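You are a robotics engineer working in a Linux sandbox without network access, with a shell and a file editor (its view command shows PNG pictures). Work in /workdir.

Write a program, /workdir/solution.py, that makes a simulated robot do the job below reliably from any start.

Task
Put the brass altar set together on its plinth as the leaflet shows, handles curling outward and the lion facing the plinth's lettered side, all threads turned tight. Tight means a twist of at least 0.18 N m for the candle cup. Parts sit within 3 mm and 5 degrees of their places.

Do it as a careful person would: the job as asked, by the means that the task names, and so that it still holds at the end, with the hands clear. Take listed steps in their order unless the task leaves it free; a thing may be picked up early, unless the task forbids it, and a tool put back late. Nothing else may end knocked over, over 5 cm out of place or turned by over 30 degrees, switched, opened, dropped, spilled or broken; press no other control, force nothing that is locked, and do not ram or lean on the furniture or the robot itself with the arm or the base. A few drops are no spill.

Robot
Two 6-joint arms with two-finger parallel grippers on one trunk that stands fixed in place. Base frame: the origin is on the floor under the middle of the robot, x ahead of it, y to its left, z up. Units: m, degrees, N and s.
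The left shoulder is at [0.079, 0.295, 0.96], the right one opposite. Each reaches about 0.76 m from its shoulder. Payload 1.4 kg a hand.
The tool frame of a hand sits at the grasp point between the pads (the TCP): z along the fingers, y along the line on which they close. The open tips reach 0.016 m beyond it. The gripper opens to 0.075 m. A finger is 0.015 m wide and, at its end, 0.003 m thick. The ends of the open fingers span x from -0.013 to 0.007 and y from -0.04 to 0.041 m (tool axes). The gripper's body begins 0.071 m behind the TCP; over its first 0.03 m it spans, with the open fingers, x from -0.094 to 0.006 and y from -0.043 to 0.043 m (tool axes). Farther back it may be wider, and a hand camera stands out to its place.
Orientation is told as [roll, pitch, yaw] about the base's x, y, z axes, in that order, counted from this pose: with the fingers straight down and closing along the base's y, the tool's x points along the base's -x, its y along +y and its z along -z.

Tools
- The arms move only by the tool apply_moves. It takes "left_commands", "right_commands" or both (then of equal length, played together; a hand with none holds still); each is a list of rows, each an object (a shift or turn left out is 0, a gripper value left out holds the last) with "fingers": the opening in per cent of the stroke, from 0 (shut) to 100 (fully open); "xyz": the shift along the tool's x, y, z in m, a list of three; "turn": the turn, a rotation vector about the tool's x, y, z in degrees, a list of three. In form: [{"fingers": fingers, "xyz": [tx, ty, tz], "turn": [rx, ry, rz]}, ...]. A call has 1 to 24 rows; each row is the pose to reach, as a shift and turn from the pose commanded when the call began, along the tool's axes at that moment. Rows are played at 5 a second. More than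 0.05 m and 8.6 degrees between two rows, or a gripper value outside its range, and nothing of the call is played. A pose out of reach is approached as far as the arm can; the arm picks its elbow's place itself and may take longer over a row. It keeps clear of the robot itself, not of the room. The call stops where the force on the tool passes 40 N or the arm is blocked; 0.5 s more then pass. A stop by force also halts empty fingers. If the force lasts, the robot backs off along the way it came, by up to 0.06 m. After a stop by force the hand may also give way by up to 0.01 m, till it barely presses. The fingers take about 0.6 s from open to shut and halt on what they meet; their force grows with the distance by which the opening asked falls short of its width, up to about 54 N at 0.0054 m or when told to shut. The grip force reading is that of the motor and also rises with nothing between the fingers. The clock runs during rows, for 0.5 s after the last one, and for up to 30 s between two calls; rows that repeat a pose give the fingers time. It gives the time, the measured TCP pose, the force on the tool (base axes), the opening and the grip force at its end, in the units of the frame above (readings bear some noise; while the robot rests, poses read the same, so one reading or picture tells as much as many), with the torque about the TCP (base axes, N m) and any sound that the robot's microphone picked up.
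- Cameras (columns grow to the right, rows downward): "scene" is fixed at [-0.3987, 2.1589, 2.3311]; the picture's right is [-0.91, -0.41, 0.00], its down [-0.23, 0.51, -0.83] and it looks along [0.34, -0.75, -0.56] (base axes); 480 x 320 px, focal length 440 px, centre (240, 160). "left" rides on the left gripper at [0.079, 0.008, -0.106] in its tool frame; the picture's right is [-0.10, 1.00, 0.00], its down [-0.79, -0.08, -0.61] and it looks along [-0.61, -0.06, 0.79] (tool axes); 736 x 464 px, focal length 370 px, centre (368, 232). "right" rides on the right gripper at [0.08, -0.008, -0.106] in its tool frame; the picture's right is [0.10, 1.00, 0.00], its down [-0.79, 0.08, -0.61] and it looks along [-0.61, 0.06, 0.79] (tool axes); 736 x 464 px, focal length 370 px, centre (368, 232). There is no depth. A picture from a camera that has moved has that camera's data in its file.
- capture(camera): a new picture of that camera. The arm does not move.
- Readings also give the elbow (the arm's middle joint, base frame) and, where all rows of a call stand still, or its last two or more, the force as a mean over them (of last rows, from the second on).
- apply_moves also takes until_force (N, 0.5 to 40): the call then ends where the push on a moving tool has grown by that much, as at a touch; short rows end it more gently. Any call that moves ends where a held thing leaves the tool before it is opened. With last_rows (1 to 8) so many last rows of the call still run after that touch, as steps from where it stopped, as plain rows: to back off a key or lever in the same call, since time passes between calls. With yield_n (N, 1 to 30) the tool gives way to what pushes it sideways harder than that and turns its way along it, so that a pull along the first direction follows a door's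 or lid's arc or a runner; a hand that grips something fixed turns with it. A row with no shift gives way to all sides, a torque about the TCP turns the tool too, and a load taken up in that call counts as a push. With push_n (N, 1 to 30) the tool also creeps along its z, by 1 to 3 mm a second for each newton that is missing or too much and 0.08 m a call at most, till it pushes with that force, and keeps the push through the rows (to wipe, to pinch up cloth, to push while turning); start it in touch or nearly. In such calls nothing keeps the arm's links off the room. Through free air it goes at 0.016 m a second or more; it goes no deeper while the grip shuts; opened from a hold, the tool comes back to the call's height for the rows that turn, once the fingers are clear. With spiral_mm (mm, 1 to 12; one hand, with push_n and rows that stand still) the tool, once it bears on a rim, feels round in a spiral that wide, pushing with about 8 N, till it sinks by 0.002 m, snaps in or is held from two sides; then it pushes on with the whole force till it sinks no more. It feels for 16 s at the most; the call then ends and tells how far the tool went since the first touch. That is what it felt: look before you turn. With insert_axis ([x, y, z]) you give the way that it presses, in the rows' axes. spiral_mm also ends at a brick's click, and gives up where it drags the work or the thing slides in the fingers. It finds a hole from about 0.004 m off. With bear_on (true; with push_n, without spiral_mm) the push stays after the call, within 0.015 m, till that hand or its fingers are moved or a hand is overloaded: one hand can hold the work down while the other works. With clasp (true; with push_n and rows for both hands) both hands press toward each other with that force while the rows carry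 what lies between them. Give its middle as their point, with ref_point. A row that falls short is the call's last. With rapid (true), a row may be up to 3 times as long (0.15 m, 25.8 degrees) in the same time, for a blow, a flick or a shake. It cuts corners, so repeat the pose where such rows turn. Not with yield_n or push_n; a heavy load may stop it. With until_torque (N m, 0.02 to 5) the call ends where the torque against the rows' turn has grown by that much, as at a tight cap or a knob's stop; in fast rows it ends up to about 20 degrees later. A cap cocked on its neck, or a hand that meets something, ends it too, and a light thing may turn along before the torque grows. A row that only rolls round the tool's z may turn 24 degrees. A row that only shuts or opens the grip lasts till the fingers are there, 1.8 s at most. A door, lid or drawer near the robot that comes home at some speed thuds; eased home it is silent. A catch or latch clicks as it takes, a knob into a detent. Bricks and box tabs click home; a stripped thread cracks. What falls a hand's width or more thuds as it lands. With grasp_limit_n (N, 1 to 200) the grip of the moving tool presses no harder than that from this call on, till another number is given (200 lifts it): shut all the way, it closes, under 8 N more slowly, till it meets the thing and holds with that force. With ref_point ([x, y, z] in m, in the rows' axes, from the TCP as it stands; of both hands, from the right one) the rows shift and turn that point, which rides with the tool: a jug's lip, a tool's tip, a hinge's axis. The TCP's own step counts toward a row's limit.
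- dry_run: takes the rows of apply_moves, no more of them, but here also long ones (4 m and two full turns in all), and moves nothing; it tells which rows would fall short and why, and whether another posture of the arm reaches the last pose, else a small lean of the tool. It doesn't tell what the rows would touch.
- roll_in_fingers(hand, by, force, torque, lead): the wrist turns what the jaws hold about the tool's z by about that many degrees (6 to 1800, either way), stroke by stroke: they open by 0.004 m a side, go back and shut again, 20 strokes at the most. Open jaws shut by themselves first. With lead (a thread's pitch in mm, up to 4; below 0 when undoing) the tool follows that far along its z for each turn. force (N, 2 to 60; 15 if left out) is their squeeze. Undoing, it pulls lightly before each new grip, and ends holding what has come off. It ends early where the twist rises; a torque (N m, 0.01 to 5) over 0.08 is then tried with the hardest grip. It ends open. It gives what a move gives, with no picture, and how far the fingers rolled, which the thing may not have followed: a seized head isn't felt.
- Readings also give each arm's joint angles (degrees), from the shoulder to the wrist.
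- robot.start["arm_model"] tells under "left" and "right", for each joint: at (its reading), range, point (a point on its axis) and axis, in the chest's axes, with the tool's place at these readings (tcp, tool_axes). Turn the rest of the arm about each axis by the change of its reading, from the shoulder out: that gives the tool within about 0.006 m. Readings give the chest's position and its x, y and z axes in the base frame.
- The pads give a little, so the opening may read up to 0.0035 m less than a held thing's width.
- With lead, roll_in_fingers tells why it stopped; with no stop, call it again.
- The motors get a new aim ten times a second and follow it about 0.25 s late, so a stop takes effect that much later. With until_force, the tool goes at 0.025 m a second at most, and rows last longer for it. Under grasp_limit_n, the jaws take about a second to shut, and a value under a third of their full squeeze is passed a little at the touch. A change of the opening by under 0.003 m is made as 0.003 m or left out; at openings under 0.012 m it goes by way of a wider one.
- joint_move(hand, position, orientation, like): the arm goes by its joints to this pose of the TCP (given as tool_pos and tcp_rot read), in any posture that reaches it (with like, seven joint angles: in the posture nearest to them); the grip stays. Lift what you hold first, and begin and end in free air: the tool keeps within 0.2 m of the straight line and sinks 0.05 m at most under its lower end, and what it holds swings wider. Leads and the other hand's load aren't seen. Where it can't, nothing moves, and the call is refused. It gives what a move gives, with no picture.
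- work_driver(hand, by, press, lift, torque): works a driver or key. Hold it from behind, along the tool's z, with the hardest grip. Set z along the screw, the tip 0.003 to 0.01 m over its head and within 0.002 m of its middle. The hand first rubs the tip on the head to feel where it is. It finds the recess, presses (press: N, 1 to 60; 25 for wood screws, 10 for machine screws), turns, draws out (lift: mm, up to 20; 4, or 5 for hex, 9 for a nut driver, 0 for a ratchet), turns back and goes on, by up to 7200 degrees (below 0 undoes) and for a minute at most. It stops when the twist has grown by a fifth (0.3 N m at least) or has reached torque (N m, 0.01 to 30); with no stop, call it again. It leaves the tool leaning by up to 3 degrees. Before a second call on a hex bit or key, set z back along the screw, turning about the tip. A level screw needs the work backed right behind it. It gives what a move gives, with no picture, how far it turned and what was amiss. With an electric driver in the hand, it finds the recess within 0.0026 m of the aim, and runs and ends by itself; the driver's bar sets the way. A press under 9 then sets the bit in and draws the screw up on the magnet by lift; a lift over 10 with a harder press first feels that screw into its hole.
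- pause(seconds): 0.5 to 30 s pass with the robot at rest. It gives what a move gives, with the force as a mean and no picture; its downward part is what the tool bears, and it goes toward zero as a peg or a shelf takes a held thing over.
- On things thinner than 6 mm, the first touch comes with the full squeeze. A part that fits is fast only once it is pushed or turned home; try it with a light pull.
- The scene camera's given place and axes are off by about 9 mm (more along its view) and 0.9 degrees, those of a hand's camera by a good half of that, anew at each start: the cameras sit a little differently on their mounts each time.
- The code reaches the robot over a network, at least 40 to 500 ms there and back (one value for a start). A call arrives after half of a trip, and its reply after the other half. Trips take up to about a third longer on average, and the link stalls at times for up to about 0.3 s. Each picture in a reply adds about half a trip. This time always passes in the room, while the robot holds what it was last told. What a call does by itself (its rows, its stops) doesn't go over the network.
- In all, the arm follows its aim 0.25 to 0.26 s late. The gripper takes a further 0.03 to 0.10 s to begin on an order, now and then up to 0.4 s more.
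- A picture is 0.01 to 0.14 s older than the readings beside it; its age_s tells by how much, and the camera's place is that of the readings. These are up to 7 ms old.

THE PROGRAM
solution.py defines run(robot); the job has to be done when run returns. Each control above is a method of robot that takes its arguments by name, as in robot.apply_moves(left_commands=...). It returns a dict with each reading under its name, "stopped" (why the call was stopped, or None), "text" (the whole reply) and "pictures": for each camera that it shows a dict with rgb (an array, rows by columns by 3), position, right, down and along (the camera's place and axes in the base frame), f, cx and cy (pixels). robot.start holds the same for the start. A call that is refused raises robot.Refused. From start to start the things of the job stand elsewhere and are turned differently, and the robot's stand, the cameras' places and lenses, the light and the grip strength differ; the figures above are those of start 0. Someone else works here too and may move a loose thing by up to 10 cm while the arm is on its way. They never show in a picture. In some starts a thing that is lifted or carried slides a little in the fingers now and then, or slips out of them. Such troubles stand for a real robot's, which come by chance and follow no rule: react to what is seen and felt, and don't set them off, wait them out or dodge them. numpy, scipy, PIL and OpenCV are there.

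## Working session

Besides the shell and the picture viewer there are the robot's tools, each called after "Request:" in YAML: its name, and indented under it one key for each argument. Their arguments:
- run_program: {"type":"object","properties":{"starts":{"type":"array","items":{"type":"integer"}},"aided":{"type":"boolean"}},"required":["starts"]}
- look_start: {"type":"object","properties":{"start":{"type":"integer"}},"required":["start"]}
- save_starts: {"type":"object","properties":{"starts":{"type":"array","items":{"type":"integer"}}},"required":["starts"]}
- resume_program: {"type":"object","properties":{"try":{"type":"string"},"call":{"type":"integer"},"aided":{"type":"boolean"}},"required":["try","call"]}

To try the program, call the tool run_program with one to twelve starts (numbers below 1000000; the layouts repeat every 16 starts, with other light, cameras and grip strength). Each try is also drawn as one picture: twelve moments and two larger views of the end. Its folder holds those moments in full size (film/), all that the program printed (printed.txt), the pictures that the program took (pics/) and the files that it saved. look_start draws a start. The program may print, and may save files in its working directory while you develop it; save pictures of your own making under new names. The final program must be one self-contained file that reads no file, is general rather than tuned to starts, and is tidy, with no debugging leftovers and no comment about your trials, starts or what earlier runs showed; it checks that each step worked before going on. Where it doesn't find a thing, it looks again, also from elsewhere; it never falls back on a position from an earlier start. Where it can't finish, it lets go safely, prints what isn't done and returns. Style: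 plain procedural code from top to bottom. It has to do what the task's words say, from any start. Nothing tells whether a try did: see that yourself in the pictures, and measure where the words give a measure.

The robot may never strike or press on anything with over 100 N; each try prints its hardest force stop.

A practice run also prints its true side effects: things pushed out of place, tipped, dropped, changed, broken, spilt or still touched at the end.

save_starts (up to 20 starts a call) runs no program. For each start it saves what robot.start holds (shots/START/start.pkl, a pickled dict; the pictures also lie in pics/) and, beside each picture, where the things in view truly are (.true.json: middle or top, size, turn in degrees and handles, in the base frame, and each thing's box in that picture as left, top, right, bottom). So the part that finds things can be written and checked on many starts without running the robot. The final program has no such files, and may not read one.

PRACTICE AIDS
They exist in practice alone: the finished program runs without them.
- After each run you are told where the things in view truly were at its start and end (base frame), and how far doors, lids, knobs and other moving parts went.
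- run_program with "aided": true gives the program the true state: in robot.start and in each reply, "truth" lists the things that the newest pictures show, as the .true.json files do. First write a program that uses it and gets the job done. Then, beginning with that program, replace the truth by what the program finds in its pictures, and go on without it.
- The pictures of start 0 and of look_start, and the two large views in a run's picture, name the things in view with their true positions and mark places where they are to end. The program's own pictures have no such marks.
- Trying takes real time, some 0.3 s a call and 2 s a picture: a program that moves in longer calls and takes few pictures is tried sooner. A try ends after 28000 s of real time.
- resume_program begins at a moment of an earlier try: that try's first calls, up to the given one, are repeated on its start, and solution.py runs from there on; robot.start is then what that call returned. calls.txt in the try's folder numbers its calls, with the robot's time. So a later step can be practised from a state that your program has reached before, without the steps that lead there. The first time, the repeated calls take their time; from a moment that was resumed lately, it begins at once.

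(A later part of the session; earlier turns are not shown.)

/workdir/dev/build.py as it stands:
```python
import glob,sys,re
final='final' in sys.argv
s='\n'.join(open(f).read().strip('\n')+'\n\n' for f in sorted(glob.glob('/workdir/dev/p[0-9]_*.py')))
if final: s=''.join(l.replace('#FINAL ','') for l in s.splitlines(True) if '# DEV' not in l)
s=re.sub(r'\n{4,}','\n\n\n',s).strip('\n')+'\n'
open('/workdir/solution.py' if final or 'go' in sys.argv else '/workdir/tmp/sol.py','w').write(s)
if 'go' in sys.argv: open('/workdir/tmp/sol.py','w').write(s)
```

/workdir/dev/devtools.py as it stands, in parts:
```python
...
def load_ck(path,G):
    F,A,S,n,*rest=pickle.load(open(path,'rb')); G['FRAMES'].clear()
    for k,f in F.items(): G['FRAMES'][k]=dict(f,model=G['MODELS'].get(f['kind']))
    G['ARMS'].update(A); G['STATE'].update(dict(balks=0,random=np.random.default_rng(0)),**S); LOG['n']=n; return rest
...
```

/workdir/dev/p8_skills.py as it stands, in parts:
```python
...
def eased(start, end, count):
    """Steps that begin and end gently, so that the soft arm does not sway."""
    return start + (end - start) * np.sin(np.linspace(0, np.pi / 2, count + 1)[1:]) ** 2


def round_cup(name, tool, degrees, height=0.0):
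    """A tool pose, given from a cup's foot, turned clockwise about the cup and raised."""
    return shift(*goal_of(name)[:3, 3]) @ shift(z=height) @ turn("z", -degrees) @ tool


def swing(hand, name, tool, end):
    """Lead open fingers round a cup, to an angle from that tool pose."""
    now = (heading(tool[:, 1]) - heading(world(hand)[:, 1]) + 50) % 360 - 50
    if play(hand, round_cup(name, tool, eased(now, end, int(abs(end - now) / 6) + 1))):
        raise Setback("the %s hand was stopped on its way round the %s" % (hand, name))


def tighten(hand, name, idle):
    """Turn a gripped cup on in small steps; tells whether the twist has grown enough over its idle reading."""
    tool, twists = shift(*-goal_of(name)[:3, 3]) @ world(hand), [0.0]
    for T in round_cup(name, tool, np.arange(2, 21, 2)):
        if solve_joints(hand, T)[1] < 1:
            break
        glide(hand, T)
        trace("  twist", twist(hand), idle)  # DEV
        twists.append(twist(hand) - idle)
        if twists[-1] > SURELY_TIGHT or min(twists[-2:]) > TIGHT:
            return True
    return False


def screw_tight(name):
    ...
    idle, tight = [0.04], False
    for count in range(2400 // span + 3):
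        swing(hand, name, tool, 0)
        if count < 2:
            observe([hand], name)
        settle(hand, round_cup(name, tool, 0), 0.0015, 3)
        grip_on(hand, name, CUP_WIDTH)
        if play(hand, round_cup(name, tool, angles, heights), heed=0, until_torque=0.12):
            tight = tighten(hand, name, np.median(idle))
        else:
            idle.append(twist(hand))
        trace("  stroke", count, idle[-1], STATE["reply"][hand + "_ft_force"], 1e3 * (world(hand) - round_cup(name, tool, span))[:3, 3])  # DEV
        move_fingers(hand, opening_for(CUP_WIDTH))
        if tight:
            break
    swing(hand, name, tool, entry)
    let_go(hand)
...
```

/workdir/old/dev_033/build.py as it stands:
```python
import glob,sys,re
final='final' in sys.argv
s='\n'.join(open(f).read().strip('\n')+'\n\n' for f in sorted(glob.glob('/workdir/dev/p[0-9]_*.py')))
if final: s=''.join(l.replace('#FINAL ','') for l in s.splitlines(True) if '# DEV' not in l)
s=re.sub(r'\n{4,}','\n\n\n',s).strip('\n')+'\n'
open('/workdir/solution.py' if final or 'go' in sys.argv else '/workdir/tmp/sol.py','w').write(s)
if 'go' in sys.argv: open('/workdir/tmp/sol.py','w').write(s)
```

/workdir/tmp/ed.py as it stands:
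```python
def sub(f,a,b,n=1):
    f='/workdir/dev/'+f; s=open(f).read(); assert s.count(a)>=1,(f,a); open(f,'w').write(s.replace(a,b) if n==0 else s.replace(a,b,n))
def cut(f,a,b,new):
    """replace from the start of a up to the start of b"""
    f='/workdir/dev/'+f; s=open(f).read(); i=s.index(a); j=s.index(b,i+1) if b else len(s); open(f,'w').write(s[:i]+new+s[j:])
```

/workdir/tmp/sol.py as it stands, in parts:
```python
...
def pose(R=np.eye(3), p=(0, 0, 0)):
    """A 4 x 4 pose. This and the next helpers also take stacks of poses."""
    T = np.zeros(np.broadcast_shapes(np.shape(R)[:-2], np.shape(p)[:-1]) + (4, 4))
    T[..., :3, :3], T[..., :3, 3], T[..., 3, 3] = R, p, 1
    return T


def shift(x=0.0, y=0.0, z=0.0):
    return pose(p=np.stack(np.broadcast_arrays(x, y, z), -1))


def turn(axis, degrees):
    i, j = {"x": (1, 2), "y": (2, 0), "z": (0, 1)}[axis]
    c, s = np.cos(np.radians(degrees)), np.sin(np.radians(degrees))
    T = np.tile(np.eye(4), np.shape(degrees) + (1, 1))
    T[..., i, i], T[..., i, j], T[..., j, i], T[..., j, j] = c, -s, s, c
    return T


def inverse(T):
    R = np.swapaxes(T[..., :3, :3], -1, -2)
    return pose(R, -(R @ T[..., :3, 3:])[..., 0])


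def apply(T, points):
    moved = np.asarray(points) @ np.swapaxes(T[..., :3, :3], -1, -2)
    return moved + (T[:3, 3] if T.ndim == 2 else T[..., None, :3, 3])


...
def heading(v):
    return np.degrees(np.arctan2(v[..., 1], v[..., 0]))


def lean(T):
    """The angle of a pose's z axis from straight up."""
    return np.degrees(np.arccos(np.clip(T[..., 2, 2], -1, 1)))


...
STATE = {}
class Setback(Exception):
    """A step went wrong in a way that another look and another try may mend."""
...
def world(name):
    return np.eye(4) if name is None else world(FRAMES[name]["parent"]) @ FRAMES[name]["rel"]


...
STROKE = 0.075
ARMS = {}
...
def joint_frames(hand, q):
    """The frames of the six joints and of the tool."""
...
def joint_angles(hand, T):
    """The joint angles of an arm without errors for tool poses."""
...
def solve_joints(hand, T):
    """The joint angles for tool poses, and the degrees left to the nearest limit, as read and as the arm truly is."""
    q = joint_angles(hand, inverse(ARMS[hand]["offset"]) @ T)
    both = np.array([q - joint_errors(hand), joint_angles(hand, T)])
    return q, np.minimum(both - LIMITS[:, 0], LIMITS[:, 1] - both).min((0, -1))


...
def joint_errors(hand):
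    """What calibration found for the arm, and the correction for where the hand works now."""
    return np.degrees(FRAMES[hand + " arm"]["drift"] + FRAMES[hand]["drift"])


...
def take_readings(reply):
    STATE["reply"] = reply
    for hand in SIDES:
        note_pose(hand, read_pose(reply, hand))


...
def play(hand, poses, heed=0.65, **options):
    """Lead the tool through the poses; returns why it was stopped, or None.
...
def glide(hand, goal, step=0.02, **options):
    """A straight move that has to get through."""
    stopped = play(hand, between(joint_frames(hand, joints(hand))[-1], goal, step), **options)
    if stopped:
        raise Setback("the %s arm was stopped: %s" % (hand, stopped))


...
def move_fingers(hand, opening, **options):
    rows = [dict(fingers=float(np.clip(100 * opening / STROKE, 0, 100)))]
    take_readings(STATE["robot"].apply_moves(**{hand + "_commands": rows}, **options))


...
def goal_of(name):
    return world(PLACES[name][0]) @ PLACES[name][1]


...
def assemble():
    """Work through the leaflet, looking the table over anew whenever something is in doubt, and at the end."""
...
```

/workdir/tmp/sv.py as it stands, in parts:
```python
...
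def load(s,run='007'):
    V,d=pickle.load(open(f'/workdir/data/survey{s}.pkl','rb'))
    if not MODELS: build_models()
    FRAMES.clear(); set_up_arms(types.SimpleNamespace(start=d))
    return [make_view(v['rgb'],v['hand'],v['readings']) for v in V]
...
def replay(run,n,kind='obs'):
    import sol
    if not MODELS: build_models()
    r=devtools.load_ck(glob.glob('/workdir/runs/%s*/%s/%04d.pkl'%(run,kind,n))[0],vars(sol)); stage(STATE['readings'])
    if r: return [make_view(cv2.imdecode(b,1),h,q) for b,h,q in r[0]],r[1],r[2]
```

Request:
resume_program:
  try: "033_start33"
  call: 895

```text
start 33: the program ran to its end; ended at 2225 s after 196 calls; force stops 0; side effects: none; picture: runs/037_start33/film.png
truly, at the start (base frame, m): wooden plinth middle [0.555, 0.2, 0.757], turned -90.0 degrees; brass censer middle [0.632, 0.504, 0.788], turned 140.0 degrees; copper ash cup middle [0.362, 0.433, 0.763], turned 94.0 degrees; lion lid middle [0.454, 0.47, 0.771], turned 132.0 degrees; curled handle middle [0.46, 0.215, 0.747], turned 50.0 degrees; brass candlestick middle [0.702, -0.014, 0.806], turned -130.0 degrees; drip pan middle [0.447, -0.091, 0.748], turned -89.0 degrees; curled handle middle [0.352, 0.346, 0.747], turned -129.0 degrees; brass candlestick middle [0.703, -0.19, 0.806], turned 5.0 degrees; drip pan middle [0.423, 0.013, 0.748], turned 24.0 degrees; candle cup middle [0.459, 0.12, 0.755], turned 176.0 degrees; candle cup middle [0.447, 0.351, 0.755], turned 156.0 degrees
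truly, at the end (base frame, m): wooden plinth middle [0.555, 0.2, 0.757], turned -90.0 degrees; brass censer middle [0.556, 0.201, 0.815], turned -90.0 degrees; copper ash cup middle [0.557, 0.201, 0.853], turned 109.0 degrees; lion lid middle [0.557, 0.201, 0.899], turned -90.0 degrees; curled handle middle [0.556, 0.146, 0.86], turned -90.0 degrees; brass candlestick middle [0.556, 0.33, 0.832], turned 178.0 degrees; drip pan middle [0.555, 0.069, 0.879], turned -100.0 degrees; curled handle middle [0.556, 0.256, 0.86], turned 90.0 degrees; brass candlestick middle [0.555, 0.07, 0.832], turned -2.0 degrees; drip pan middle [0.556, 0.33, 0.879], turned 35.0 degrees; candle cup middle [0.555, 0.07, 0.905], turned -141.0 degrees; candle cup middle [0.556, 0.33, 0.905], turned -136.0 degrees
Setback: the candle cup 2 is not where it should be
The altar set is put together.
```

```bash
cd /workdir; cat runs/037_start33/trace.txt | grep -vE "  see|lock|lower" | cut -c1-200; cat > tmp/exp.py <<'EOF'
import devtools
_rp=STATE['reply']; _rb=STATE['robot']
devtools.load_ck('/workdir/runs/033_start33/ck/0901.pkl',globals()); STATE['robot']=_rb; take_readings(_rp); ARMS['left'].pop('aimed',None)
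_h='left'
glide(_h,shift(z=0.012)@world(_h),0.005)
_c=shift(*world(_h)[:3,3])
glide(_h,shift(-0.09,0.03,-0.01)@_c@turn('y',-25)@inverse(_c)@world(_h),0.01)
move_fingers(_h,STROKE); glide(_h,shift(z=0.06)@world(_h))
assemble()
EOF
```

```text
[905 1715 66] CK candle cup 2
[905 1715 66] SCREW left 144 50.00 24
[909 1722 87] SETBACK the candle cup 2 is not where it should be
[936 1769 201] review 9 censer 0.75/566 ash cup 0.93/40 handle 1 0.92/195 handle 2 0.68/213 lid 0.79/264 candlestick 1 0.90/501 candlestick 2 0.23/338 drip pan 1 0.90/209 drip pan 2 0.03/146 candle cu
[936 1769 202]   confirm candlestick 2 0.80 359
[936 1769 202]   misfit candlestick 2 [ -0.51 -10.45   5.98] 22.18
[936 1769 202]   confirm drip pan 2 0.95 159
[936 1769 202]   misfit drip pan 2 [-0.07 -0.62  0.33] 1.11
[936 1769 202]   confirm candle cup 2 0.87 106
[936 1769 202]   misfit candle cup 2 [-0.56  0.24  0.29] 0.37
[936 1769 202] CK candlestick 2
[936 1769 203] MOVE candlestick 2 left place 1.07 25.00 41.73 59.80
[946 1820 277] grasp error [-0.71  0.2   0.55 -0.09  0.13 -0.15]
[947 1821 281] closed 24.50 25.00 57.80
[950 1831 317]   watch 1.68 0.25 [-0.41 -0.86  0.31] 0.01
[974 1875 474] seated? [0.43 0.84 0.7 ] 0.66
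[979 1883 506] PLACED candlestick 2
[979 1883 506]   misfit candlestick 2 [0.52 0.39 0.28] 0.81
[979 1883 506] CK candle cup 2
[979 1883 506] SCREW left 128 30.00 48
[989 1924 569] grasp error [-0.41 -0.19  0.74 -0.28  0.14  0.01]
[993 1931 580] closed 29.10 29.50 57.80
[995 1943 623]   stroke 0 0.04 [0.4, 0.4, 1.5] [ 0.22 -2.57 -0.15]
[1002 1958 646] closed 29.30 29.50 57.80
[1004 1969 702]   stroke 1 0.04 [-2.7, -1.0, -0.1] [-1.7  -2.62 -2.82]
[1009 1981 726] closed 28.70 29.50 57.50
[1011 1992 783]   stroke 2 0.03 [-2.3, -0.9, -2.0] [-0.39 -2.61 -0.68]
[1017 2006 811] closed 28.70 29.50 58.10
[1019 2017 870]   stroke 3 -0.01 [-2.3, -2.0, 0.0] [-0.2  -3.01 -1.03]
[1024 2029 889] closed 29.10 29.50 58.00
[1026 2041 944]   stroke 4 0.06 [1.4, 0.1, 0.6] [-0.46 -2.74 -0.11]
[1031 2053 967] closed 29.10 29.50 58.20
[1033 2064 1028]   stroke 5 0.04 [2.0, -0.5, 1.7] [-0.59 -1.9  -0.11]
[1038 2076 1051] closed 28.70 29.50 57.80
[1040 2088 1116]   stroke 6 0.02 [3.9, 0.4, 2.9] [-0.26 -1.9  -0.18]
[1045 2100 1136] closed 28.70 29.50 57.80
[1047 2112 1195]   stroke 7 0.03 [-1.6, -1.1, 0.0] [-1.08 -2.22 -1.7 ]
[1052 2124 1218] closed 29.10 29.50 58.20
[1053 2127 1236] stopped stopped in row 10 (left hand): the torque grew by the amount asked; th
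[1054 2129 1242]   twist -0.01 0.04
[1055 2130 1247]   twist 0.09 0.04
[1056 2131 1254]   twist 0.02 0.04
[1057 2132 1260]   twist 0.15 0.04
[1058 2133 1266]   twist 0.18 0.04
[1059 2134 1271]   twist 0.23 0.04
[1060 2136 1279]   twist 0.28 0.04
[1061 2137 1285]   twist 0.30 0.04
[1062 2138 1291]   twist 0.35 0.04
[1063 2139 1297]   twist 0.43 0.04
[1063 2139 1297]   stroke 8 0.03 [2.5, -0.2, 0.4] [-2.88 -2.17 -1.  ]
[1069 2146 1312] SCREWED candle cup 2 True -0.07
[1096 2190 1414] review 10 censer 0.74/645 ash cup 0.87/35 handle 1 0.83/205 handle 2 0.89/324 lid 0.72/300 candlestick 1 0.86/453 candlestick 2 0.90/353 drip pan 1 0.93/276 drip pan 2 0.97/187 candle
```

Request:
resume_program:
  try: "033_start33"
  call: 895

```text
start 33: the program ran to its end; ended at 2562 s after 367 calls; force stops 0; side effects: brass stick on the floor; brass pan on the floor; brass cup on the floor; picture: runs/038_start33/film.png
truly, at the start (base frame, m): wooden plinth middle [0.555, 0.2, 0.757], turned -90.0 degrees; brass censer middle [0.632, 0.504, 0.788], turned 140.0 degrees; copper ash cup middle [0.362, 0.433, 0.763], turned 94.0 degrees; lion lid middle [0.454, 0.47, 0.771], turned 132.0 degrees; curled handle middle [0.46, 0.215, 0.747], turned 50.0 degrees; brass candlestick middle [0.702, -0.014, 0.806], turned -130.0 degrees; drip pan middle [0.447, -0.091, 0.748], turned -89.0 degrees; curled handle middle [0.352, 0.346, 0.747], turned -129.0 degrees; brass candlestick middle [0.703, -0.19, 0.806], turned 5.0 degrees; drip pan middle [0.423, 0.013, 0.748], turned 24.0 degrees; candle cup middle [0.459, 0.12, 0.755], turned 176.0 degrees; candle cup middle [0.447, 0.351, 0.755], turned 156.0 degrees
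truly, at the end (base frame, m): wooden plinth middle [0.555, 0.2, 0.757], turned -90.0 degrees; brass censer middle [0.556, 0.201, 0.815], turned -90.0 degrees; copper ash cup middle [0.557, 0.201, 0.853], turned 109.0 degrees; lion lid middle [0.557, 0.201, 0.899], turned -90.0 degrees; curled handle middle [0.556, 0.146, 0.86], turned -90.0 degrees; drip pan middle [0.555, 0.069, 0.879], turned -100.0 degrees; curled handle middle [0.556, 0.255, 0.86], turned 92.0 degrees; brass candlestick middle [0.555, 0.07, 0.832], turned -2.0 degrees; candle cup middle [0.555, 0.07, 0.905], turned -142.0 degrees
Setback: the candle cup 2 is not where it should be
Setback: the candlestick 2 and the drip pan 2 and the candle cup 2 cannot be found
Setback: the candlestick 2 and the drip pan 2 and the candle cup 2 cannot be found
Setback: the candlestick 2 and the drip pan 2 and the candle cup 2 cannot be found
Setback: the candlestick 2 and the drip pan 2 and the candle cup 2 cannot be found
Setback: the candlestick 2 and the drip pan 2 and the candle cup 2 cannot be found
Setback: the candlestick 2 and the drip pan 2 and the candle cup 2 cannot be found
Setback: the candlestick 2 and the drip pan 2 and the candle cup 2 cannot be found
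Setback: the candlestick 2 and the drip pan 2 and the candle cup 2 cannot be found
Setback: the candlestick 2 and the drip pan 2 and the candle cup 2 cannot be found
Setback: the candlestick 2 and the drip pan 2 and the candle cup 2 cannot be found
Setback: the candlestick 2 and the drip pan 2 and the candle cup 2 cannot be found
Setback: the candlestick 2 and the drip pan 2 and the candle cup 2 cannot be found
Setback: the candlestick 2 and the drip pan 2 and the candle cup 2 cannot be found
Not done: candlestick 2, drip pan 2, candle cup 2
```

```bash
cd /workdir; cat > /tmp/e.py <<'EOF'
import sys; sys.path.insert(0,'tmp')
from ed import *
cut('p8_skills.py','def swing(','        if solve_joints(hand, T)[1] < 1:','''def angle_from(hand, tool):
    """How far clockwise a hand stands from a tool pose."""
    return (heading(tool[:, 1]) - heading(world(hand)[:, 1]) + 50) % 360 - 50


def swing(hand, name, tool, end):
    """Lead open fingers round a cup, to an angle from that tool pose."""
    now = angle_from(hand, tool)
    if play(hand, round_cup(name, tool, eased(now, end, int(abs(end - now) / 6) + 1))):
        raise Setback("the %s hand was stopped on its way round the %s" % (hand, name))


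def tighten(hand, name, idle, room):
    """Turn a gripped cup on in small steps, by room degrees at most.

    Tells whether the twist has grown enough over its idle reading."""
    tool, twists = shift(*-goal_of(name)[:3, 3]) @ world(hand), [0.0]
    for T in round_cup(name, tool, np.arange(2, min(room, 30), 2)):
''')
sub('p8_skills.py','''        if solve_joints(hand, T)[1] < 1:
            break
        glide(hand, T)
''','''        glide(hand, T)
''')
sub('p8_skills.py','tighten(hand, name, np.median(idle))','tighten(hand, name, np.median(idle), span - angle_from(hand, tool))')
EOF
python3 /tmp/e.py; cat > tmp/exp.py <<'EOF'
import devtools
_rp=STATE['reply']; _rb=STATE['robot']
devtools.load_ck('/workdir/runs/033_start33/ck/0901.pkl',globals()); STATE['robot']=_rb; take_readings(_rp); ARMS['left'].pop('aimed',None)
_h='left'
glide(_h,shift(z=0.012)@world(_h),0.005)
glide(_h,shift(-0.03,0.1,0)@world(_h),0.01)
glide(_h,shift(z=-0.036)@world(_h),0.005)
_c=shift(*world(_h)[:3,3]-[0.025,0,0.15])
glide(_h,_c@turn('y',-25)@inverse(_c)@world(_h),0.01)
move_fingers(_h,STROKE); glide(_h,shift(z=0.06)@world(_h))
assemble()
EOF
python3 dev/build.py go
```

```text
(no output)
```

Request:
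resume_program:
  try: "033_start33"
  call: 895

```text
start 33: the program ran to its end; ended at 2303 s after 237 calls; force stops 1, the hardest at 40 N; side effects: none; picture: runs/039_start33/film.png
truly, at the start (base frame, m): wooden plinth middle [0.555, 0.2, 0.757], turned -90.0 degrees; brass censer middle [0.632, 0.504, 0.788], turned 140.0 degrees; copper ash cup middle [0.362, 0.433, 0.763], turned 94.0 degrees; lion lid middle [0.454, 0.47, 0.771], turned 132.0 degrees; curled handle middle [0.46, 0.215, 0.747], turned 50.0 degrees; brass candlestick middle [0.702, -0.014, 0.806], turned -130.0 degrees; drip pan middle [0.447, -0.091, 0.748], turned -89.0 degrees; curled handle middle [0.352, 0.346, 0.747], turned -129.0 degrees; brass candlestick middle [0.703, -0.19, 0.806], turned 5.0 degrees; drip pan middle [0.423, 0.013, 0.748], turned 24.0 degrees; candle cup middle [0.459, 0.12, 0.755], turned 176.0 degrees; candle cup middle [0.447, 0.351, 0.755], turned 156.0 degrees
truly, at the end (base frame, m): wooden plinth middle [0.555, 0.2, 0.757], turned -90.0 degrees; brass censer middle [0.556, 0.201, 0.815], turned -90.0 degrees; copper ash cup middle [0.557, 0.201, 0.853], turned 109.0 degrees; lion lid middle [0.557, 0.201, 0.899], turned -90.0 degrees; curled handle middle [0.556, 0.146, 0.86], turned -90.0 degrees; brass candlestick middle [0.556, 0.33, 0.832], turned -92.0 degrees; drip pan middle [0.555, 0.069, 0.879], turned -100.0 degrees; curled handle middle [0.556, 0.255, 0.86], turned 92.0 degrees; brass candlestick middle [0.555, 0.07, 0.832], turned -2.0 degrees; drip pan middle [0.555, 0.33, 0.879], turned 133.0 degrees; candle cup middle [0.555, 0.07, 0.905], turned -141.0 degrees; candle cup middle [0.556, 0.33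, 0.905], turned -45.0 degrees
Setback: the candle cup 2 is not where it should be
Setback: the left arm was stopped: it fell short of its aim
Setback: the left arm was stopped on its way: stopped in row 5 (left hand): the force on the tool passed its limit at 40 N (the readings are from after the stop); the commanded pose is now the measured one
The altar set is put together.
```

```bash
cd /workdir; cat runs/039_start33/trace.txt | grep -vE "  lock|  lower|twist|stroke|closed" | cut -c1-240 | head -70; awk '$1>=940 && $1<=1010' runs/039_start33/calls.log | cut -c1-150 | head -60
```

```text
[903 1712 72] SHORT , approached as far as the arm can: row 10 (row 10: joint 4 at its end (1 is at the shoulder); short by 0.008 m and 0.0 degrees)
[907 1721 89] CK candle cup 2
[907 1721 89] SCREW left 144 50.00 24
[910 1728 99]   see [0.35 0.35 0.35 0.36] handle 2 0.86/87 lid 0.70/127 candlestick 2 0.00/20 drip pan 2 0.00/109 candle cup 2 0.00/89 [ 0.21  0.05  0.05  0.02 -0.1  -0.03] [-0.   -0.01 -0.01  0.01  0.    0.  ]
[911 1728 103]   see [0.35 0.35 0.34 0.34] handle 2 0.88/88 lid 0.66/125 candlestick 2 0.00/22 drip pan 2 0.00/109 candle cup 2 0.00/89 [ 0.19  0.04  0.08  0.05 -0.13  0.02] [0.01 0.03 0.   0.   0.   0.  ]
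[911 1728 103] SETBACK the candle cup 2 is not where it should be
[938 1772 189] review 10 censer 0.75/670 ash cup 0.93/38 handle 1 0.92/207 handle 2 0.88/275 lid 0.84/369 candlestick 1 0.87/484 candlestick 2 0.14/385 drip pan 1 0.89/213 drip pan 2 0.00/222 candle cup 1 0.90/144 candle cup 2 0.10/113 plin
[938 1772 189]   confirm candlestick 2 0.26 434
[938 1772 189] forget candlestick 2
[938 1772 190]   confirm candlestick 2 0.21 699
[938 1772 191]   try drip pan 0.71 0.00 [0.47 0.43] 0.17 309 0.21
[938 1772 191]   try drip pan 0.64 180.00 [0.46 0.43] 0.17 298 0.19
[938 1772 191]   try candlestick 0.63 97.52 [0.46 0.43] 0.76 452 0.73
[938 1772 191]   try candle cup 0.62 79.27 [0.48 0.43] 0.22 215 0.18
[938 1772 192]   try dressed candlestick 0.60 84.19 [0.47 0.41] 0.80 597 0.76
[938 1772 192]   try drip pan 0.57 0.00 [ 0.94 -0.6 ] 0.24 170 0.12
[938 1772 192]   try candle cup 0.53 79.27 [ 0.94 -0.58] 0.21 91 0.14
[938 1772 193]   try drip pan 0.50 180.00 [ 0.92 -0.59] 0.24 116 0.14
[938 1772 193]   try candlestick 0.50 97.52 [ 0.77 -0.56] 0.12 239 0.07
[938 1772 193]   try candlestick 0.50 97.52 [0.34 0.48] 0.26 364 0.28
[938 1772 193]   try candlestick 0.47 97.52 [ 0.56 -0.57] 0.08 322 0.05
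[938 1772 194]   try dressed candlestick 0.45 84.19 [ 0.64 -0.56] 0.11 323 0.06
[938 1772 194] CK candlestick 2
[938 1772 194] MOVE candlestick 2 left place 0.84 25.00 39.01 59.94
[942 1812 226]   see [1.31 1.31 1.31 1.31] handle 2 0.92/48 candlestick 2 0.80/119 drip pan 2 0.56/132 candle cup 2 0.20/2 plinth 0.72/78 rings 0.86/54 [ 0.12  0.61 -0.23 -0.57  0.23  0.11] [-1.45  2.31  0.24  0.19  0.6   1.07]
[944 1818 232]   see [1.12] handle 2 0.90/26 candlestick 2 0.60/79 drip pan 2 0.55/145 candle cup 2 0.75/9 plinth 0.71/72 rings 0.80/58 [-0.07  0.61 -0.25 -0.52  0.23  0.1 ] [-1.9   2.39  0.23  0.26  0.82  1.13]
[947 1823 236] grasp error [-0.07 -0.38  0.52  0.27  0.11  0.18]
[950 1826 243]   see [1.4 1.4] handle 2 0.83/21 candlestick 2 0.89/34 drip pan 2 0.91/130 candle cup 2 0.31/13 plinth 0.72/61 rings 0.76/60 [-0.21  0.32 -0.04 -0.13  0.57 -0.02] [-0.21  0.05  1.79  0.09  0.35  0.11]
[951 1834 255]   watch 1.67 0.25 [-0.88 -0.09  0.47] 0.01
[955 1845 290]   see [0.94 1.48 1.44 1.5 ] censer 0.76/193 ash cup 0.75/9 handle 2 0.86/55 candlestick 2 0.88/237 drip pan 2 0.85/194 candle cup 2 0.50/106 plinth 0.99/220 rings 0.92/76 [ 0.09  0.36 -0.21 -0.24  0.25  0.16] [-0.1   0.26  0.
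[959 1860 317]   see [1.49] censer 0.74/205 ash cup 0.71/11 handle 2 0.86/55 lid 0.40/2 candlestick 2 0.86/235 drip pan 2 0.89/197 candle cup 2 0.58/106 plinth 0.99/226 rings 0.89/78 [ 0.32  0.36 -0.23 -0.13  0.27  0.24] [-0.14  0.22  0.5  
[973 1877 361]   see [1.31] censer 0.70/189 ash cup 0.75/9 handle 2 0.84/52 candlestick 2 0.65/162 drip pan 2 0.85/247 candle cup 2 0.53/104 plinth 0.95/234 rings 0.89/89 [ 0.24  0.52 -0.37 -0.17  0.21  0.31] [-0.16  0.27  0.51 -0.01 -0.08 
[973 1877 361] seated? [0.36 0.53 0.54] 1.76
[978 1885 382]   see [1.31 1.3  1.31 1.3 ] censer 0.74/194 ash cup 0.75/9 handle 2 0.88/54 candlestick 2 0.69/235 drip pan 2 0.77/249 candle cup 2 0.57/110 plinth 0.96/135 rings 0.83/96 [ 0.22  0.43 -0.43 -0.27  0.25  0.35] [-0.15  0.3   0.
[978 1885 382] PLACED candlestick 2
[978 1885 382]   misfit candlestick 2 [0.36 0.43 0.06] 1.21
[978 1885 382] CK candle cup 2
[978 1885 383] SCREW left 128 30.00 48
[985 1915 413]   see [1.45 1.45] censer 0.61/20 ash cup 0.83/15 handle 1 0.88/21 handle 2 0.85/110 lid 0.71/159 candlestick 2 0.69/45 drip pan 2 0.96/109 candle cup 2 0.81/66 plinth 0.95/60 [-0.18  0.18  0.11 -0.15 -0.12  0.02] [-0.43  0.94
[987 1919 418]   see [1.48] censer 0.61/21 ash cup 0.71/11 handle 2 0.90/124 lid 0.70/134 candlestick 2 0.76/46 drip pan 2 0.98/123 candle cup 2 0.83/86 plinth 0.96/66 [ 0.04  0.2   0.13 -0.17 -0.24  0.01] [-0.42  0.91  1.13 -0.22 -0.1   0.
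[991 1926 423] grasp error [-0.35 -0.24 -0.63 -0.22 -0.13 -0.24]
[993 1928 427]   see [1.54] handle 2 0.94/63 candlestick 2 0.82/64 drip pan 2 0.90/133 candle cup 2 0.89/98 plinth 0.95/60 [-0.07  0.36  0.34  0.04 -0.    0.09] [-0.68  0.63  1.15 -0.13 -0.15  0.  ]
[1001 1954 479]   see [1.57] handle 2 0.95/60 candlestick 2 0.84/53 drip pan 2 0.90/131 candle cup 2 0.91/93 plinth 0.95/54 [-0.    0.41  0.44  0.15 -0.01  0.09] [-0.57  0.54  0.97 -0.11 -0.11  0.  ]
[1030 2036 661] SHORT , approached as far as the arm can: row 2 (row 2: joint 4 at its end (1 is at the shoulder); short by 0.016 m and 0.0 degrees)
[1030 2036 661] SETBACK the left arm was stopped: it fell short of its aim
[1030 2036 661] CK candle cup 2
[1030 2036 661] SCREW left 136 60.00 20
[1032 2040 672] stopped stopped in row 5 (left hand): the force on the tool passed its limit a
[1032 2040 672] SETBACK the left arm was stopped on its way: stopped in row 5 (left hand): the force on the tool passed its limit at 40 N (the readings are from after the stop); the commanded pose is now the measured one
[1059 2082 748] review 10 censer 0.73/657 ash cup 0.89/41 handle 1 0.83/220 handle 2 0.90/322 lid 0.77/295 candlestick 1 0.87/475 candlestick 2 0.88/350 drip pan 1 0.92/270 drip pan 2 0.97/180 candle cup 1 0.89/167 candle cup 2 0.96/104 pli
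[1059 2082 748] CK candle cup 2
[1059 2082 748] SCREW left 132 70.00 24
[1063 2115 777]   see [1.24 1.24] censer 0.55/10 ash cup 0.84/16 handle 2 0.75/125 lid 0.73/178 candlestick 2 0.84/42 drip pan 2 0.70/104 candle cup 2 0.74/92 [ 0.04  0.2  -0.07 -0.1  -0.27  0.07] [-0.03 -0.18  0.77 -0.02 -0.14  0.05]
[1065 2118 781]   see [1.27] censer 0.40/10 ash cup 0.63/16 handle 2 0.88/128 lid 0.71/72 candlestick 2 0.83/43 drip pan 2 0.73/125 candle cup 2 0.75/114 [ 0.1   0.24 -0.11 -0.09 -0.31  0.02] [-0.01 -0.21  0.82  0.05 -0.08 -0.04]
[1068 2123 785] grasp error [-0.55 -0.68  0.15  0.02 -0.09 -0.18]
[1070 2126 788]   see [1.25] handle 2 0.72/121 candlestick 2 0.72/44 drip pan 2 0.74/163 candle cup 2 0.74/102 [-0.15  0.3  -0.11 -0.17 -0.06  0.01] [ 0.14 -0.19  0.56 -0.01 -0.04 -0.01]
[1078 2152 850]   see [1.19] ash cup 0.50/7 handle 2 0.76/122 lid 0.47/13 candlestick 2 0.72/49 drip pan 2 0.75/168 candle cup 2 0.74/101 [-0.05  0.25 -0.09 -0.16 -0.08  0.03] [ 0.18 -0.04  0.38 -0.02 -0.01  0.  ]
[1098 2226 1056] stopped stopped in row 6 (left hand): the torque grew by the amount asked; the
[1110 2239 1106]   see [1.28] censer 0.57/11 ash cup 0.78/15 handle 2 0.76/128 lid 0.72/172 candlestick 2 0.80/37 drip pan 2 0.71/104 candle cup 2 0.75/88 [ 0.01  0.12 -0.01  0.   -0.11 -0.03] [-0.06 -0.06  0.28  0.04 -0.06  0.01]
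[1110 2239 1106] SCREWED candle cup 2 True 0.28
[1137 2282 1191] review 10 censer 0.78/718 ash cup 0.83/38 handle 1 0.88/229 handle 2 0.87/249 lid 0.83/309 candlestick 1 0.90/511 candlestick 2 0.89/382 drip pan 1 0.91/271 drip pan 2 0.96/197 candle cup 1 0.85/136 candle cup 2 0.89/116 pl
940 left 1 [0.6, 1.0, 1.0] [0.01, 0.0, 0.04] [-51.3, -2.7, 0.0, 99.9, 69.4, 90.0, -24.2] 0.0407 
941 left 11 [0.3, -0.5, 0.3] [0.0, 0.02, 0.01] [-38.0, 47.9, 0.0, 80.1, 64.1, 50.6, -51.1] 0.0407 
943 left 3 [-0.2, 0.8, -0.4] [0.03, 0.0, -0.01] [-35.9, 48.1, 0.0, 84.6, 57.8, 50.4, -47.8] 0.0407 
945 left 1 [-1.0, 0.4, 0.6] [0.01, 0.01, -0.05] [-35.3, 48.2, 0.0, 85.9, 55.7, 50.2, -46.4] 0.0407 
946 left 2 [-1.1, -1.0, 0.5] [0.02, 0.04, -0.02] [-34.3, 48.7, 0.0, 87.1, 53.2, 50.2, -45.1] 0.0407 
947 left 1 [0.6, 0.6, 0.9] [-0.01, 0.0, -0.02] [-33.7, 49.5, 0.0, 87.1, 52.5, 50.2, -44.7] 0.0407 
948 left 1 [2.0, 0.4, 1.0] [-0.02, 0.05, -0.03] [-33.8, 49.4, 0.0, 87.4, 51.9, 50.2, -44.4] 0.0247 
949 left 4 [-0.4, -0.2, -5.7] [-0.06, -0.05, -0.02] [-33.8, 46.7, 0.0, 87.2, 54.1, 51.1, -44.6] 0.0247 
951 left 21 [-0.8, -0.4, -2.4] [0.06, 0.07, -0.03] [-22.5, 55.7, 0.0, 81.2, 35.7, 32.9, 103.9] 0.0247 
952 right 5 [-1.4, 0.6, -2.0] [0.03, 0.02, 0.03] [-28.4, -9.7, 0.0, 93.6, 73.6, 95.7, 2.8] 0.0745 
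953 right 24 [-3.3, -3.8, 1.8] [-0.01, 0.02, -0.01] [57.3, 70.1, 0.0, 53.0, 2.2, 114.2, 101.4] 0.0745 
956 left 1 [-1.3, -0.5, -3.7] [0.05, 0.03, -0.03] [-22.6, 55.9, 0.0, 82.7, 32.7, 31.3, 105.0] 0.0247 
957 left 1 [-2.8, -1.9, -4.5] [0.04, 0.01, 0.05] [-22.7, 56.1, 0.0, 82.5, 32.6, 30.2, 104.8] 0.0247 
960 left 1 [-1.8, -1.7, -4.1] [0.03, 0.09, 0.03] [-22.8, 56.7, 0.0, 82.0, 32.6, 30.2, 104.2] 0.0247 
961 left 1 [-0.7, 0.2, -4.6] [0.06, 0.06, 0.01] [-23.0, 56.7, 0.0, 82.9, 30.9, 29.8, 104.3] 0.0247 
962 left 1 [-1.9, -2.0, -4.4] [0.04, 0.01, 0.02] [-23.0, 57.3, 0.0, 82.1, 31.9, 29.6, 103.8] 0.0247 
963 left 1 [-2.3, -1.5, -4.4] [0.08, 0.01, 0.02] [-23.1, 57.5, 0.0, 81.9, 32.1, 29.6, 103.6] 0.0247 
964 left 1 [-1.2, -0.8, -3.2] [0.07, 0.04, -0.02] [-23.1, 57.8, 0.0, 81.7, 32.1, 29.6, 103.5] 0.0247 
965 left 1 [0.2, -0.3, -4.9] [0.07, 0.05, -0.07] [-23.1, 57.9, 0.0, 81.9, 31.8, 29.6, 103.5] 0.0247 
966 left 1 [-2.5, -3.7, -3.9] [-0.01, 0.04, 0.04] [-23.1, 58.3, 0.0, 81.8, 31.7, 29.4, 103.2] 0.0247 
967 left 1 [-1.8, -1.4, -4.1] [0.02, 0.0, 0.04] [-23.2, 58.7, 0.0, 81.6, 31.7, 29.4, 103.0] 0.0247 
968 left 1 [-3.0, -2.2, -3.1] [0.06, 0.06, 0.06] [-23.2, 58.8, 0.0, 81.4, 31.6, 29.3, 103.0] 0.0247 
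969 left 1 [-3.3, -1.1, -1.3] [0.14, 0.1, 0.05] [-23.2, 59.2, 0.0, 81.3, 31.5, 28.7, 103.0] 0.0247 
970 left 1 [-0.5, 0.2, -1.6] [0.16, 0.04, 0.08] [-23.2, 59.1, 0.0, 81.4, 31.3, 28.6, 103.0] 0.0247 
971 left 1 [-2.6, -2.6, -4.3] [-0.07, -0.04, 0.0] [-23.2, 59.1, 0.0, 81.3, 31.4, 28.7, 102.9] 0.0247 
974 left 1 [0.2, 0.5, -0.6] [0.02, 0.05, -0.01] [-23.2, 59.1, 0.0, 81.0, 31.5, 26.6, 102.9] 0.0407 
975 left 3 [-0.9, -0.9, -0.7] [-0.01, -0.01, 0.06] [-24.8, 58.2, 0.0, 80.4, 34.9, 24.9, 100.0] 0.0407 
976 left 2 [0.3, -0.8, -0.1] [-0.02, -0.03, 0.02] [-29.2, 57.8, 0.0, 76.5, 48.8, 24.6, 89.4] 0.0407 
979 right 5 [2.2, 1.8, -0.3] [0.01, -0.03, 0.0] [47.8, 40.2, 0.0, 81.5, 6.5, 112.8, 91.1] 0.0745 
980 right 24 [-0.2, -0.4, 0.9] [0.02, -0.01, 0.04] [-51.6, -3.6, 0.0, 99.2, 71.0, 90.7, -24.6] 0.0745 
981 left 1 [1.2, 1.5, -0.6] [0.0, -0.02, -0.01] [-29.2, 57.7, 0.0, 76.3, 49.0, 24.6, 89.4] 0.0458 
982 left 1 [1.8, 1.0, -0.5] [-0.01, 0.04, 0.06] [-30.3, 52.9, 0.0, 76.7, 56.0, 24.5, 86.0] 0.0458 
983 left 24 [-3.0, 0.4, -0.5] [-0.04, 0.04, 0.01] [-1.3, 30.3, 0.0, 70.7, 55.3, 97.4, 14.0] 0.0458 
984 left 1 [-3.8, 0.3, -1.4] [-0.01, 0.05, -0.03] [-1.1, 31.0, 0.0, 70.1, 55.3, 97.9, 14.0] 0.0458 
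986 left 4 [-3.3, -0.3, -1.3] [0.02, 0.0, 0.02] [-1.4, 35.0, 0.0, 69.5, 51.4, 97.8, 13.9] 0.0458 
988 left 1 [2.5, -0.5, 2.0] [0.0, 0.04, -0.01] [-1.4, 35.9, 0.0, 69.3, 50.4, 98.2, 13.8] 0.0458 
989 left 1 [1.6, 0.1, 1.6] [-0.01, 0.03, 0.01] [-1.7, 35.9, 0.0, 69.7, 50.0, 98.1, 13.7] 0.0458 
990 left 2 [-3.0, 0.1, -1.0] [-0.03, 0.01, 0.03] [-2.0, 37.7, 0.0, 68.9, 49.4, 98.1, 13.6] 0.0458 
991 left 1 [0.1, -0.5, 1.2] [0.0, 0.04, 0.01] [-2.0, 38.3, 0.0, 69.0, 48.5, 98.1, 13.6] 0.0458 
992 left 10 [1.3, -0.9, 0.6] [-0.02, 0.01, -0.04] [1.3, 54.7, 0.0, 38.5, 79.4, 116.8, 63.1] 0.0458 
994 left 1 [4.8, 0.5, 1.4] [0.0, 0.03, -0.01] [1.6, 55.1, 0.0, 37.4, 79.9, 116.9, 64.1] 0.0458 
995 left 1 [-0.7, -0.2, 0.7] [0.08, 0.08, 0.01] [1.6, 55.4, 0.0, 36.6, 80.4, 116.8, 64.1] 0.0289 
996 left 24 [-2.9, -0.7, 3.2] [-0.13, 0.01, 0.02] [-3.2, 37.8, 0.0, 70.2, 46.2, 89.9, -0.8] 0.0287 
997 left 24 [-1.2, -0.1, -0.6] [-0.16, -0.04, 0.05] [-8.3, 54.1, 0.0, 39.2, 78.3, 61.0, -67.0] 0.0287 
998 left 1 [0.4, -0.4, 0.4] [-0.03, 0.03, 0.01] [-8.3, 54.7, 0.0, 37.8, 79.1, 61.1, -67.1] 0.0458 
999 left 4 [-1.0, 0.6, -1.6] [-0.01, 0.0, -0.01] [-8.2, 48.6, 0.0, 50.5, 68.5, 63.8, -56.7] 0.0458 
1000 left 24 [-4.0, -0.1, -1.2] [0.04, 0.03, -0.05] [1.4, 55.7, 0.0, 35.7, 81.0, 116.8, 63.8] 0.0458 
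1002 left 1 [-2.9, 0.2, -0.4] [-0.01, -0.02, -0.01] [1.4, 55.9, 0.0, 35.4, 81.1, 116.8, 64.2] 0.0458 
1003 left 1 [-0.3, 0.1, 1.1] [0.03, 0.11, 0.02] [1.6, 55.6, 0.0, 36.1, 80.4, 117.0, 64.1] 0.0291 
1004 left 24 [2.2, 0.9, 4.8] [-0.1, 0.06, 0.06] [-3.4, 37.2, 0.0, 71.2, 45.4, 89.5, -1.1] 0.0291 
1005 left 24 [0.4, 0.0, 0.9] [-0.08, 0.05, 0.04] [-8.4, 54.8, 0.0, 37.8, 79.3, 60.7, -67.3] 0.0291 
1006 left 1 [2.3, 0.3, 0.1] [-0.05, 0.02, -0.02] [-8.4, 54.5, 0.0, 38.5, 78.6, 60.7, -67.4] 0.045 
1007 left 4 [0.8, -0.7, -0.3] [-0.04, 0.0, -0.01] [-8.1, 49.0, 0.0, 49.4, 68.9, 63.9, -56.8] 0.045 
1008 left 24 [0.3, 0.1, 1.3] [0.05, 0.03, -0.02] [1.4, 55.5, 0.0, 35.0, 81.3, 117.0, 63.6] 0.045 
1009 left 1 [0.1, -0.4, 1.2] [0.04, 0.03, -0.05] [1.4, 56.2, 0.0, 34.6, 81.4, 116.9, 64.4] 0.045 
1010 left 1 [-3.0, 0.5, -0.4] [0.01, 0.0, 0.03] [1.3, 55.7, 0.0, 36.0, 80.4, 116.9, 64.4] 0.045 
```

```bash
cd /workdir; awk '$1>=1016 && $1<=1036' runs/039_start33/calls.log | cut -c1-170; grep -nE "^\[10(1[6-9]|2[0-9]|3[0-2]) " runs/039_start33/trace.txt | cut -c1-200; grep -n "LIMITS =" -A1 dev/p3_frames.py; python3 - <<'EOF'
import pickle
d=pickle.load(open('/workdir/shots/1/start.pkl','rb'))
for j in d['arm_model']['left']['joints'] if 'joints' in d['arm_model']['left'] else d['arm_model']['left']: print(j)
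EOF
```

```text
1016 left 24 [0.1, 0.6, 1.2] [0.03, 0.03, -0.01] [1.3, 55.8, 0.0, 34.9, 81.2, 116.8, 64.0] 0.046 
1017 left 1 [-3.9, -0.1, -0.3] [-0.02, -0.05, -0.01] [1.4, 55.6, 0.0, 36.0, 80.4, 116.8, 64.1] 0.046 
1018 left 1 [-1.7, 0.3, 0.3] [0.08, 0.07, -0.01] [1.4, 55.6, 0.0, 36.0, 80.4, 116.8, 64.1] 0.0285 
1019 left 24 [-3.8, -0.9, 1.3] [-0.11, -0.01, 0.04] [-3.5, 37.8, 0.0, 70.0, 46.0, 89.2, -0.9] 0.0285 
1020 left 24 [1.9, 0.0, -0.5] [-0.17, 0.0, 0.03] [-8.5, 55.1, 0.0, 37.1, 79.7, 60.3, -67.2] 0.0283 
1021 left 1 [1.2, 0.6, 1.5] [-0.03, 0.04, 0.01] [-8.5, 55.0, 0.0, 37.4, 79.3, 60.6, -67.4] 0.0454 
1022 left 4 [-1.5, 0.9, -1.2] [0.0, 0.0, -0.03] [-8.1, 48.9, 0.0, 49.8, 68.4, 63.7, -56.7] 0.0454 
1023 left 24 [3.5, -1.1, 11.6] [0.04, 0.15, 0.06] [1.3, 56.1, 0.0, 33.6, 81.4, 117.6, 63.9] 0.0454 
1024 left 1 [-1.2, -1.7, 17.9] [0.19, 0.15, 0.06] [1.6, 55.2, 0.0, 34.1, 79.2, 120.0, 63.8] 0.0452 
1025 left 3 [0.6, -2.1, 24.4] [0.28, 0.32, 0.09] [1.5, 54.7, 0.0, 35.8, 78.7, 119.7, 63.5] 0.0452 
1026 left 2 [0.7, -1.6, 27.5] [0.33, 0.26, 0.05] [1.5, 54.7, 0.0, 36.7, 78.5, 118.4, 63.7] 0.0452 
1027 left 1 [-3.4, 0.4, 27.1] [0.16, -0.16, 0.04] [1.3, 54.5, 0.0, 37.1, 81.1, 119.5, 63.2] 0.0 
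1028 left 1 [1.1, -0.6, 25.9] [0.31, 0.28, 0.08] [1.4, 54.4, 0.0, 37.3, 77.1, 118.2, 63.9] 0.0452 
1029 left 3 [2.4, 2.1, 19.6] [0.23, 0.19, -0.05] [1.9, 55.8, 0.0, 32.4, 81.2, 118.4, 64.3] 0.0452 
1030 left 3 [0.9, 2.7, 12.1] [0.14, 0.15, 0.0] [2.4, 56.3, 0.0, 30.4, 88.8, 118.1, 64.7] 0.0458 
1031 left 1 [-5.4, 2.8, 6.9] [0.19, 0.13, -0.03] [2.4, 55.4, 0.0, 32.4, 88.9, 117.9, 64.4] 0.0458 
1032 left 5 [-2.8, 1.2, 2.8] [0.02, 0.08, 0.02] [10.1, 34.5, 0.0, 73.2, 42.3, 137.0, 50.4] 0.0456 stopped in row 5 (left hand): the force on the tool passed i
1033 left 1 [-3.1, 1.0, -0.4] [0.04, -0.01, 0.03] [10.1, 35.2, 0.0, 72.8, 44.0, 135.7, 50.9] 0.0745 
1034 right 1 [0.0, 0.2, 1.2] [0.0, 0.04, 0.0] [-51.7, -3.5, 0.0, 99.4, 70.9, 90.6, -24.6] 0.0745 
1035 left 14 [1.3, 1.4, 0.6] [0.04, 0.04, 0.01] [-44.8, 8.0, 0.0, 92.2, 81.9, 85.9, -44.8] 0.0745 
87:[1018 2006 577] closed 28.50 29.50 58.30
88:[1020 2018 617]   stroke 3 0.03 [1.9, 0.0, -0.5] [-0.27 -2.89  0.97]
89:[1027 2032 649] closed 0.00 29.50 44.90
90:[1030 2036 661] SHORT , approached as far as the arm can: row 2 (row 2: joint 4 at its end (1 is at the shoulder); short by 0.016 m and 0.0 degrees)
91:[1030 2036 661] SETBACK the left arm was stopped: it fell short of its aim
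92:[1030 2036 661] CK candle cup 2
93:[1030 2036 661] SCREW left 136 60.00 20
94:[1032 2040 672] stopped stopped in row 5 (left hand): the force on the tool passed its limit a
95:[1032 2040 672] SETBACK the left arm was stopped on its way: stopped in row 5 (left hand): the force on the tool passed its limit at 40 N (the readings are from after the stop); the commanded pose 
77:LIMITS = np.array([[-148, 173], [-88, 118], [30, 175], [-88, 88], [2, 178], [-118, 118]])
78-UPPER_ARM, FOREARM = 0.264, np.array([0.245, 0.06])
at
range
point
axis
slides
tcp
tool_axes
```

```bash
cd /workdir/tmp; cat > t27.py <<'EOF'
from sv import *
import re
replay('039_start33',1030,'ck'); g=goal_of('candle cup 2')[:3,3]
print(joint_errors('left'), ARMS['left']['offset'][:3,3]*1e3)
for l in open('/workdir/runs/039_start33/calls.log'):
    n=int(l.split()[0])
    if n in (994,995,1000,1002,1008,1009,1016,1017) or 1020<=n<=1033:
        f,t,q=[np.array(eval(x)) for x in re.findall(r'\[[^\]]*\]',l)[:3]]; q=q[[0,1,3,4,5,6]]
        T=joint_frames('left',q+joint_errors('left'))[-1]
        print(n,(apply(T,[0,0,0.007])-g-[0,0,.0275])*1e3,'tilt %.1f'%(180-lean(T)),'head %.1f'%heading(T[:,1]),f,'margin',solve_joints('left',T)[1].round(1),joint_angles('left',T).round(1))
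EOF
python3 t27.py; ls ../runs/039_start33/film | head -20; grep -n "" ../runs/039_start33/calls.txt | sed -n '120,135p' | head -3; tail -3 ../runs/039_start33/calls.txt; head -3 ../runs/039_start33/calls.txt
```

```text
[ 0.53  0.39  0.36 -4.55  1.2   2.26] [-20.23   0.78   2.37]
994 [-1.45 -1.24 -1.47] tilt 30.1 head 157.1 [4.8 0.5 1.4] margin 7.4 [  2.1  47.2  52.3  69.1 118.1  66.4]
995 [-1.07 -1.55 -0.53] tilt 30.1 head 157.1 [-0.7 -0.2  0.7] margin 6.6 [  2.1  47.4  51.8  69.4 118.   66.4]
1000 [-1.12  0.34  0.92] tilt 30.1 head 157.1 [-4.  -0.1 -1.2] margin 5.7 [  1.9  47.5  51.2  69.9 118.   66. ]
1002 [-0.42  0.2   0.58] tilt 30.1 head 157.4 [-2.9  0.2 -0.4] margin 5.4 [  1.9  47.6  51.1  69.9 118.   66.4]
1008 [-0.06  0.96  6.05] tilt 30.5 head 156.9 [0.3 0.1 1.3] margin 5.0 [  1.9  47.2  50.8  70.1 118.2  65.8]
1009 [0.88 0.41 1.78] tilt 30.2 head 157.6 [ 0.1 -0.4  1.2] margin 4.6 [  1.9  47.8  50.6  70.  118.1  66.6]
1016 [0.72 1.13 3.83] tilt 30.2 head 157.3 [0.1 0.6 1.2] margin 4.9 [  1.8  47.5  50.7  69.9 118.   66.2]
1017 [0.71 0.19 0.66] tilt 30.2 head 157.3 [-3.9 -0.1 -0.3] margin 6.0 [  1.9  47.5  51.4  69.3 118.   66.3]
1020 [-0.39 -3.5   0.44] tilt 30.7 head 29.8 [ 1.9  0.  -0.5] margin 7.1 [ -8.4  47.4  51.7  69.2  61.4 -65.4]
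1021 [ 0.42 -2.42 -0.17] tilt 30.5 head 29.7 [1.2 0.6 1.5] margin 7.4 [ -8.4  47.3  51.9  68.9  61.7 -65.6]
1022 [-0.89 -0.59 -4.5 ] tilt 29.8 head 39.3 [-1.5  0.9 -1.2] margin 19.6 [ -8.   42.9  60.8  59.8  64.8 -54.9]
1023 [3.78 3.45 8.1 ] tilt 31.3 head 157.4 [ 3.5 -1.1 11.6] margin 3.6 [  1.8  47.5  49.9  69.9 118.8  66.1]
1024 [11.82  7.57 17.25] tilt 34.4 head 157.5 [-1.2 -1.7 17.9] margin 4.1 [  2.1  46.7  50.1  67.9 121.2  66.1]
1025 [ 8.55  7.81 13.16] tilt 33.9 head 157.3 [ 0.6 -2.1 24.4] margin 5.8 [  2.   46.5  51.2  67.7 120.9  65.8]
1026 [6.73 3.96 7.62] tilt 32.4 head 157.2 [ 0.7 -1.6 27.5] margin 6.7 [  2.   46.7  51.8  67.6 119.6  66. ]
1027 [-6.03  9.61  6.77] tilt 32.5 head 157.2 [-3.4  0.4 27.1] margin 6.9 [  1.8  46.6  52.   70.3 120.7  65.4]
1028 [10.94  4.09  8.13] tilt 32.7 head 157.4 [ 1.1 -0.6 25.9] margin 7.3 [  1.9  46.5  52.2  66.3 119.4  66.1]
1029 [ 9.11  0.03 17.53] tilt 32.6 head 157.3 [ 2.4  2.1 19.6] margin 2.4 [  2.4  47.   49.1  69.5 119.6  66.6]
1030 [-16.74  -4.24  18.4 ] tilt 30.4 head 157.1 [ 0.9  2.7 12.1] margin -0.8 [  3.   47.   48.   76.7 119.3  67. ]
1031 [-23.08  -4.43  16.7 ] tilt 29.9 head 156.7 [-5.4  2.8  6.9] margin -0.9 [  3.   46.6  49.1  77.3 119.1  66.7]
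1032 [ 11.1  -19.96  49.37] tilt 56.4 head 145.4 [-2.8  1.2  2.8] margin 39.6 [ 11.   30.1  80.5  36.  138.4  53.1]
1033 [  7.81 -22.8   40.9 ] tilt 54.5 head 145.1 [-3.1  1.  -0.4] margin 40.9 [ 11.   30.8  80.2  37.6 137.1  53.6]
00_1699s.png
01_1807s.png
02_1807s.png
03_1903s.png
04_1903s.png
05_2005s.png
06_2005s.png
07_2111s.png
08_2111s.png
09_2223s.png
10_2223s.png
11_2303s.png
120:120 226.5 s apply_moves
121:121 232.2 s apply_moves
122:122 232.7 s capture
1130 2281.7 s apply_moves
1131 2282.2 s capture
1132 2302.3 s apply_moves
1 4.0 s apply_moves
2 5.2 s apply_moves
3 9.2 s apply_moves
```

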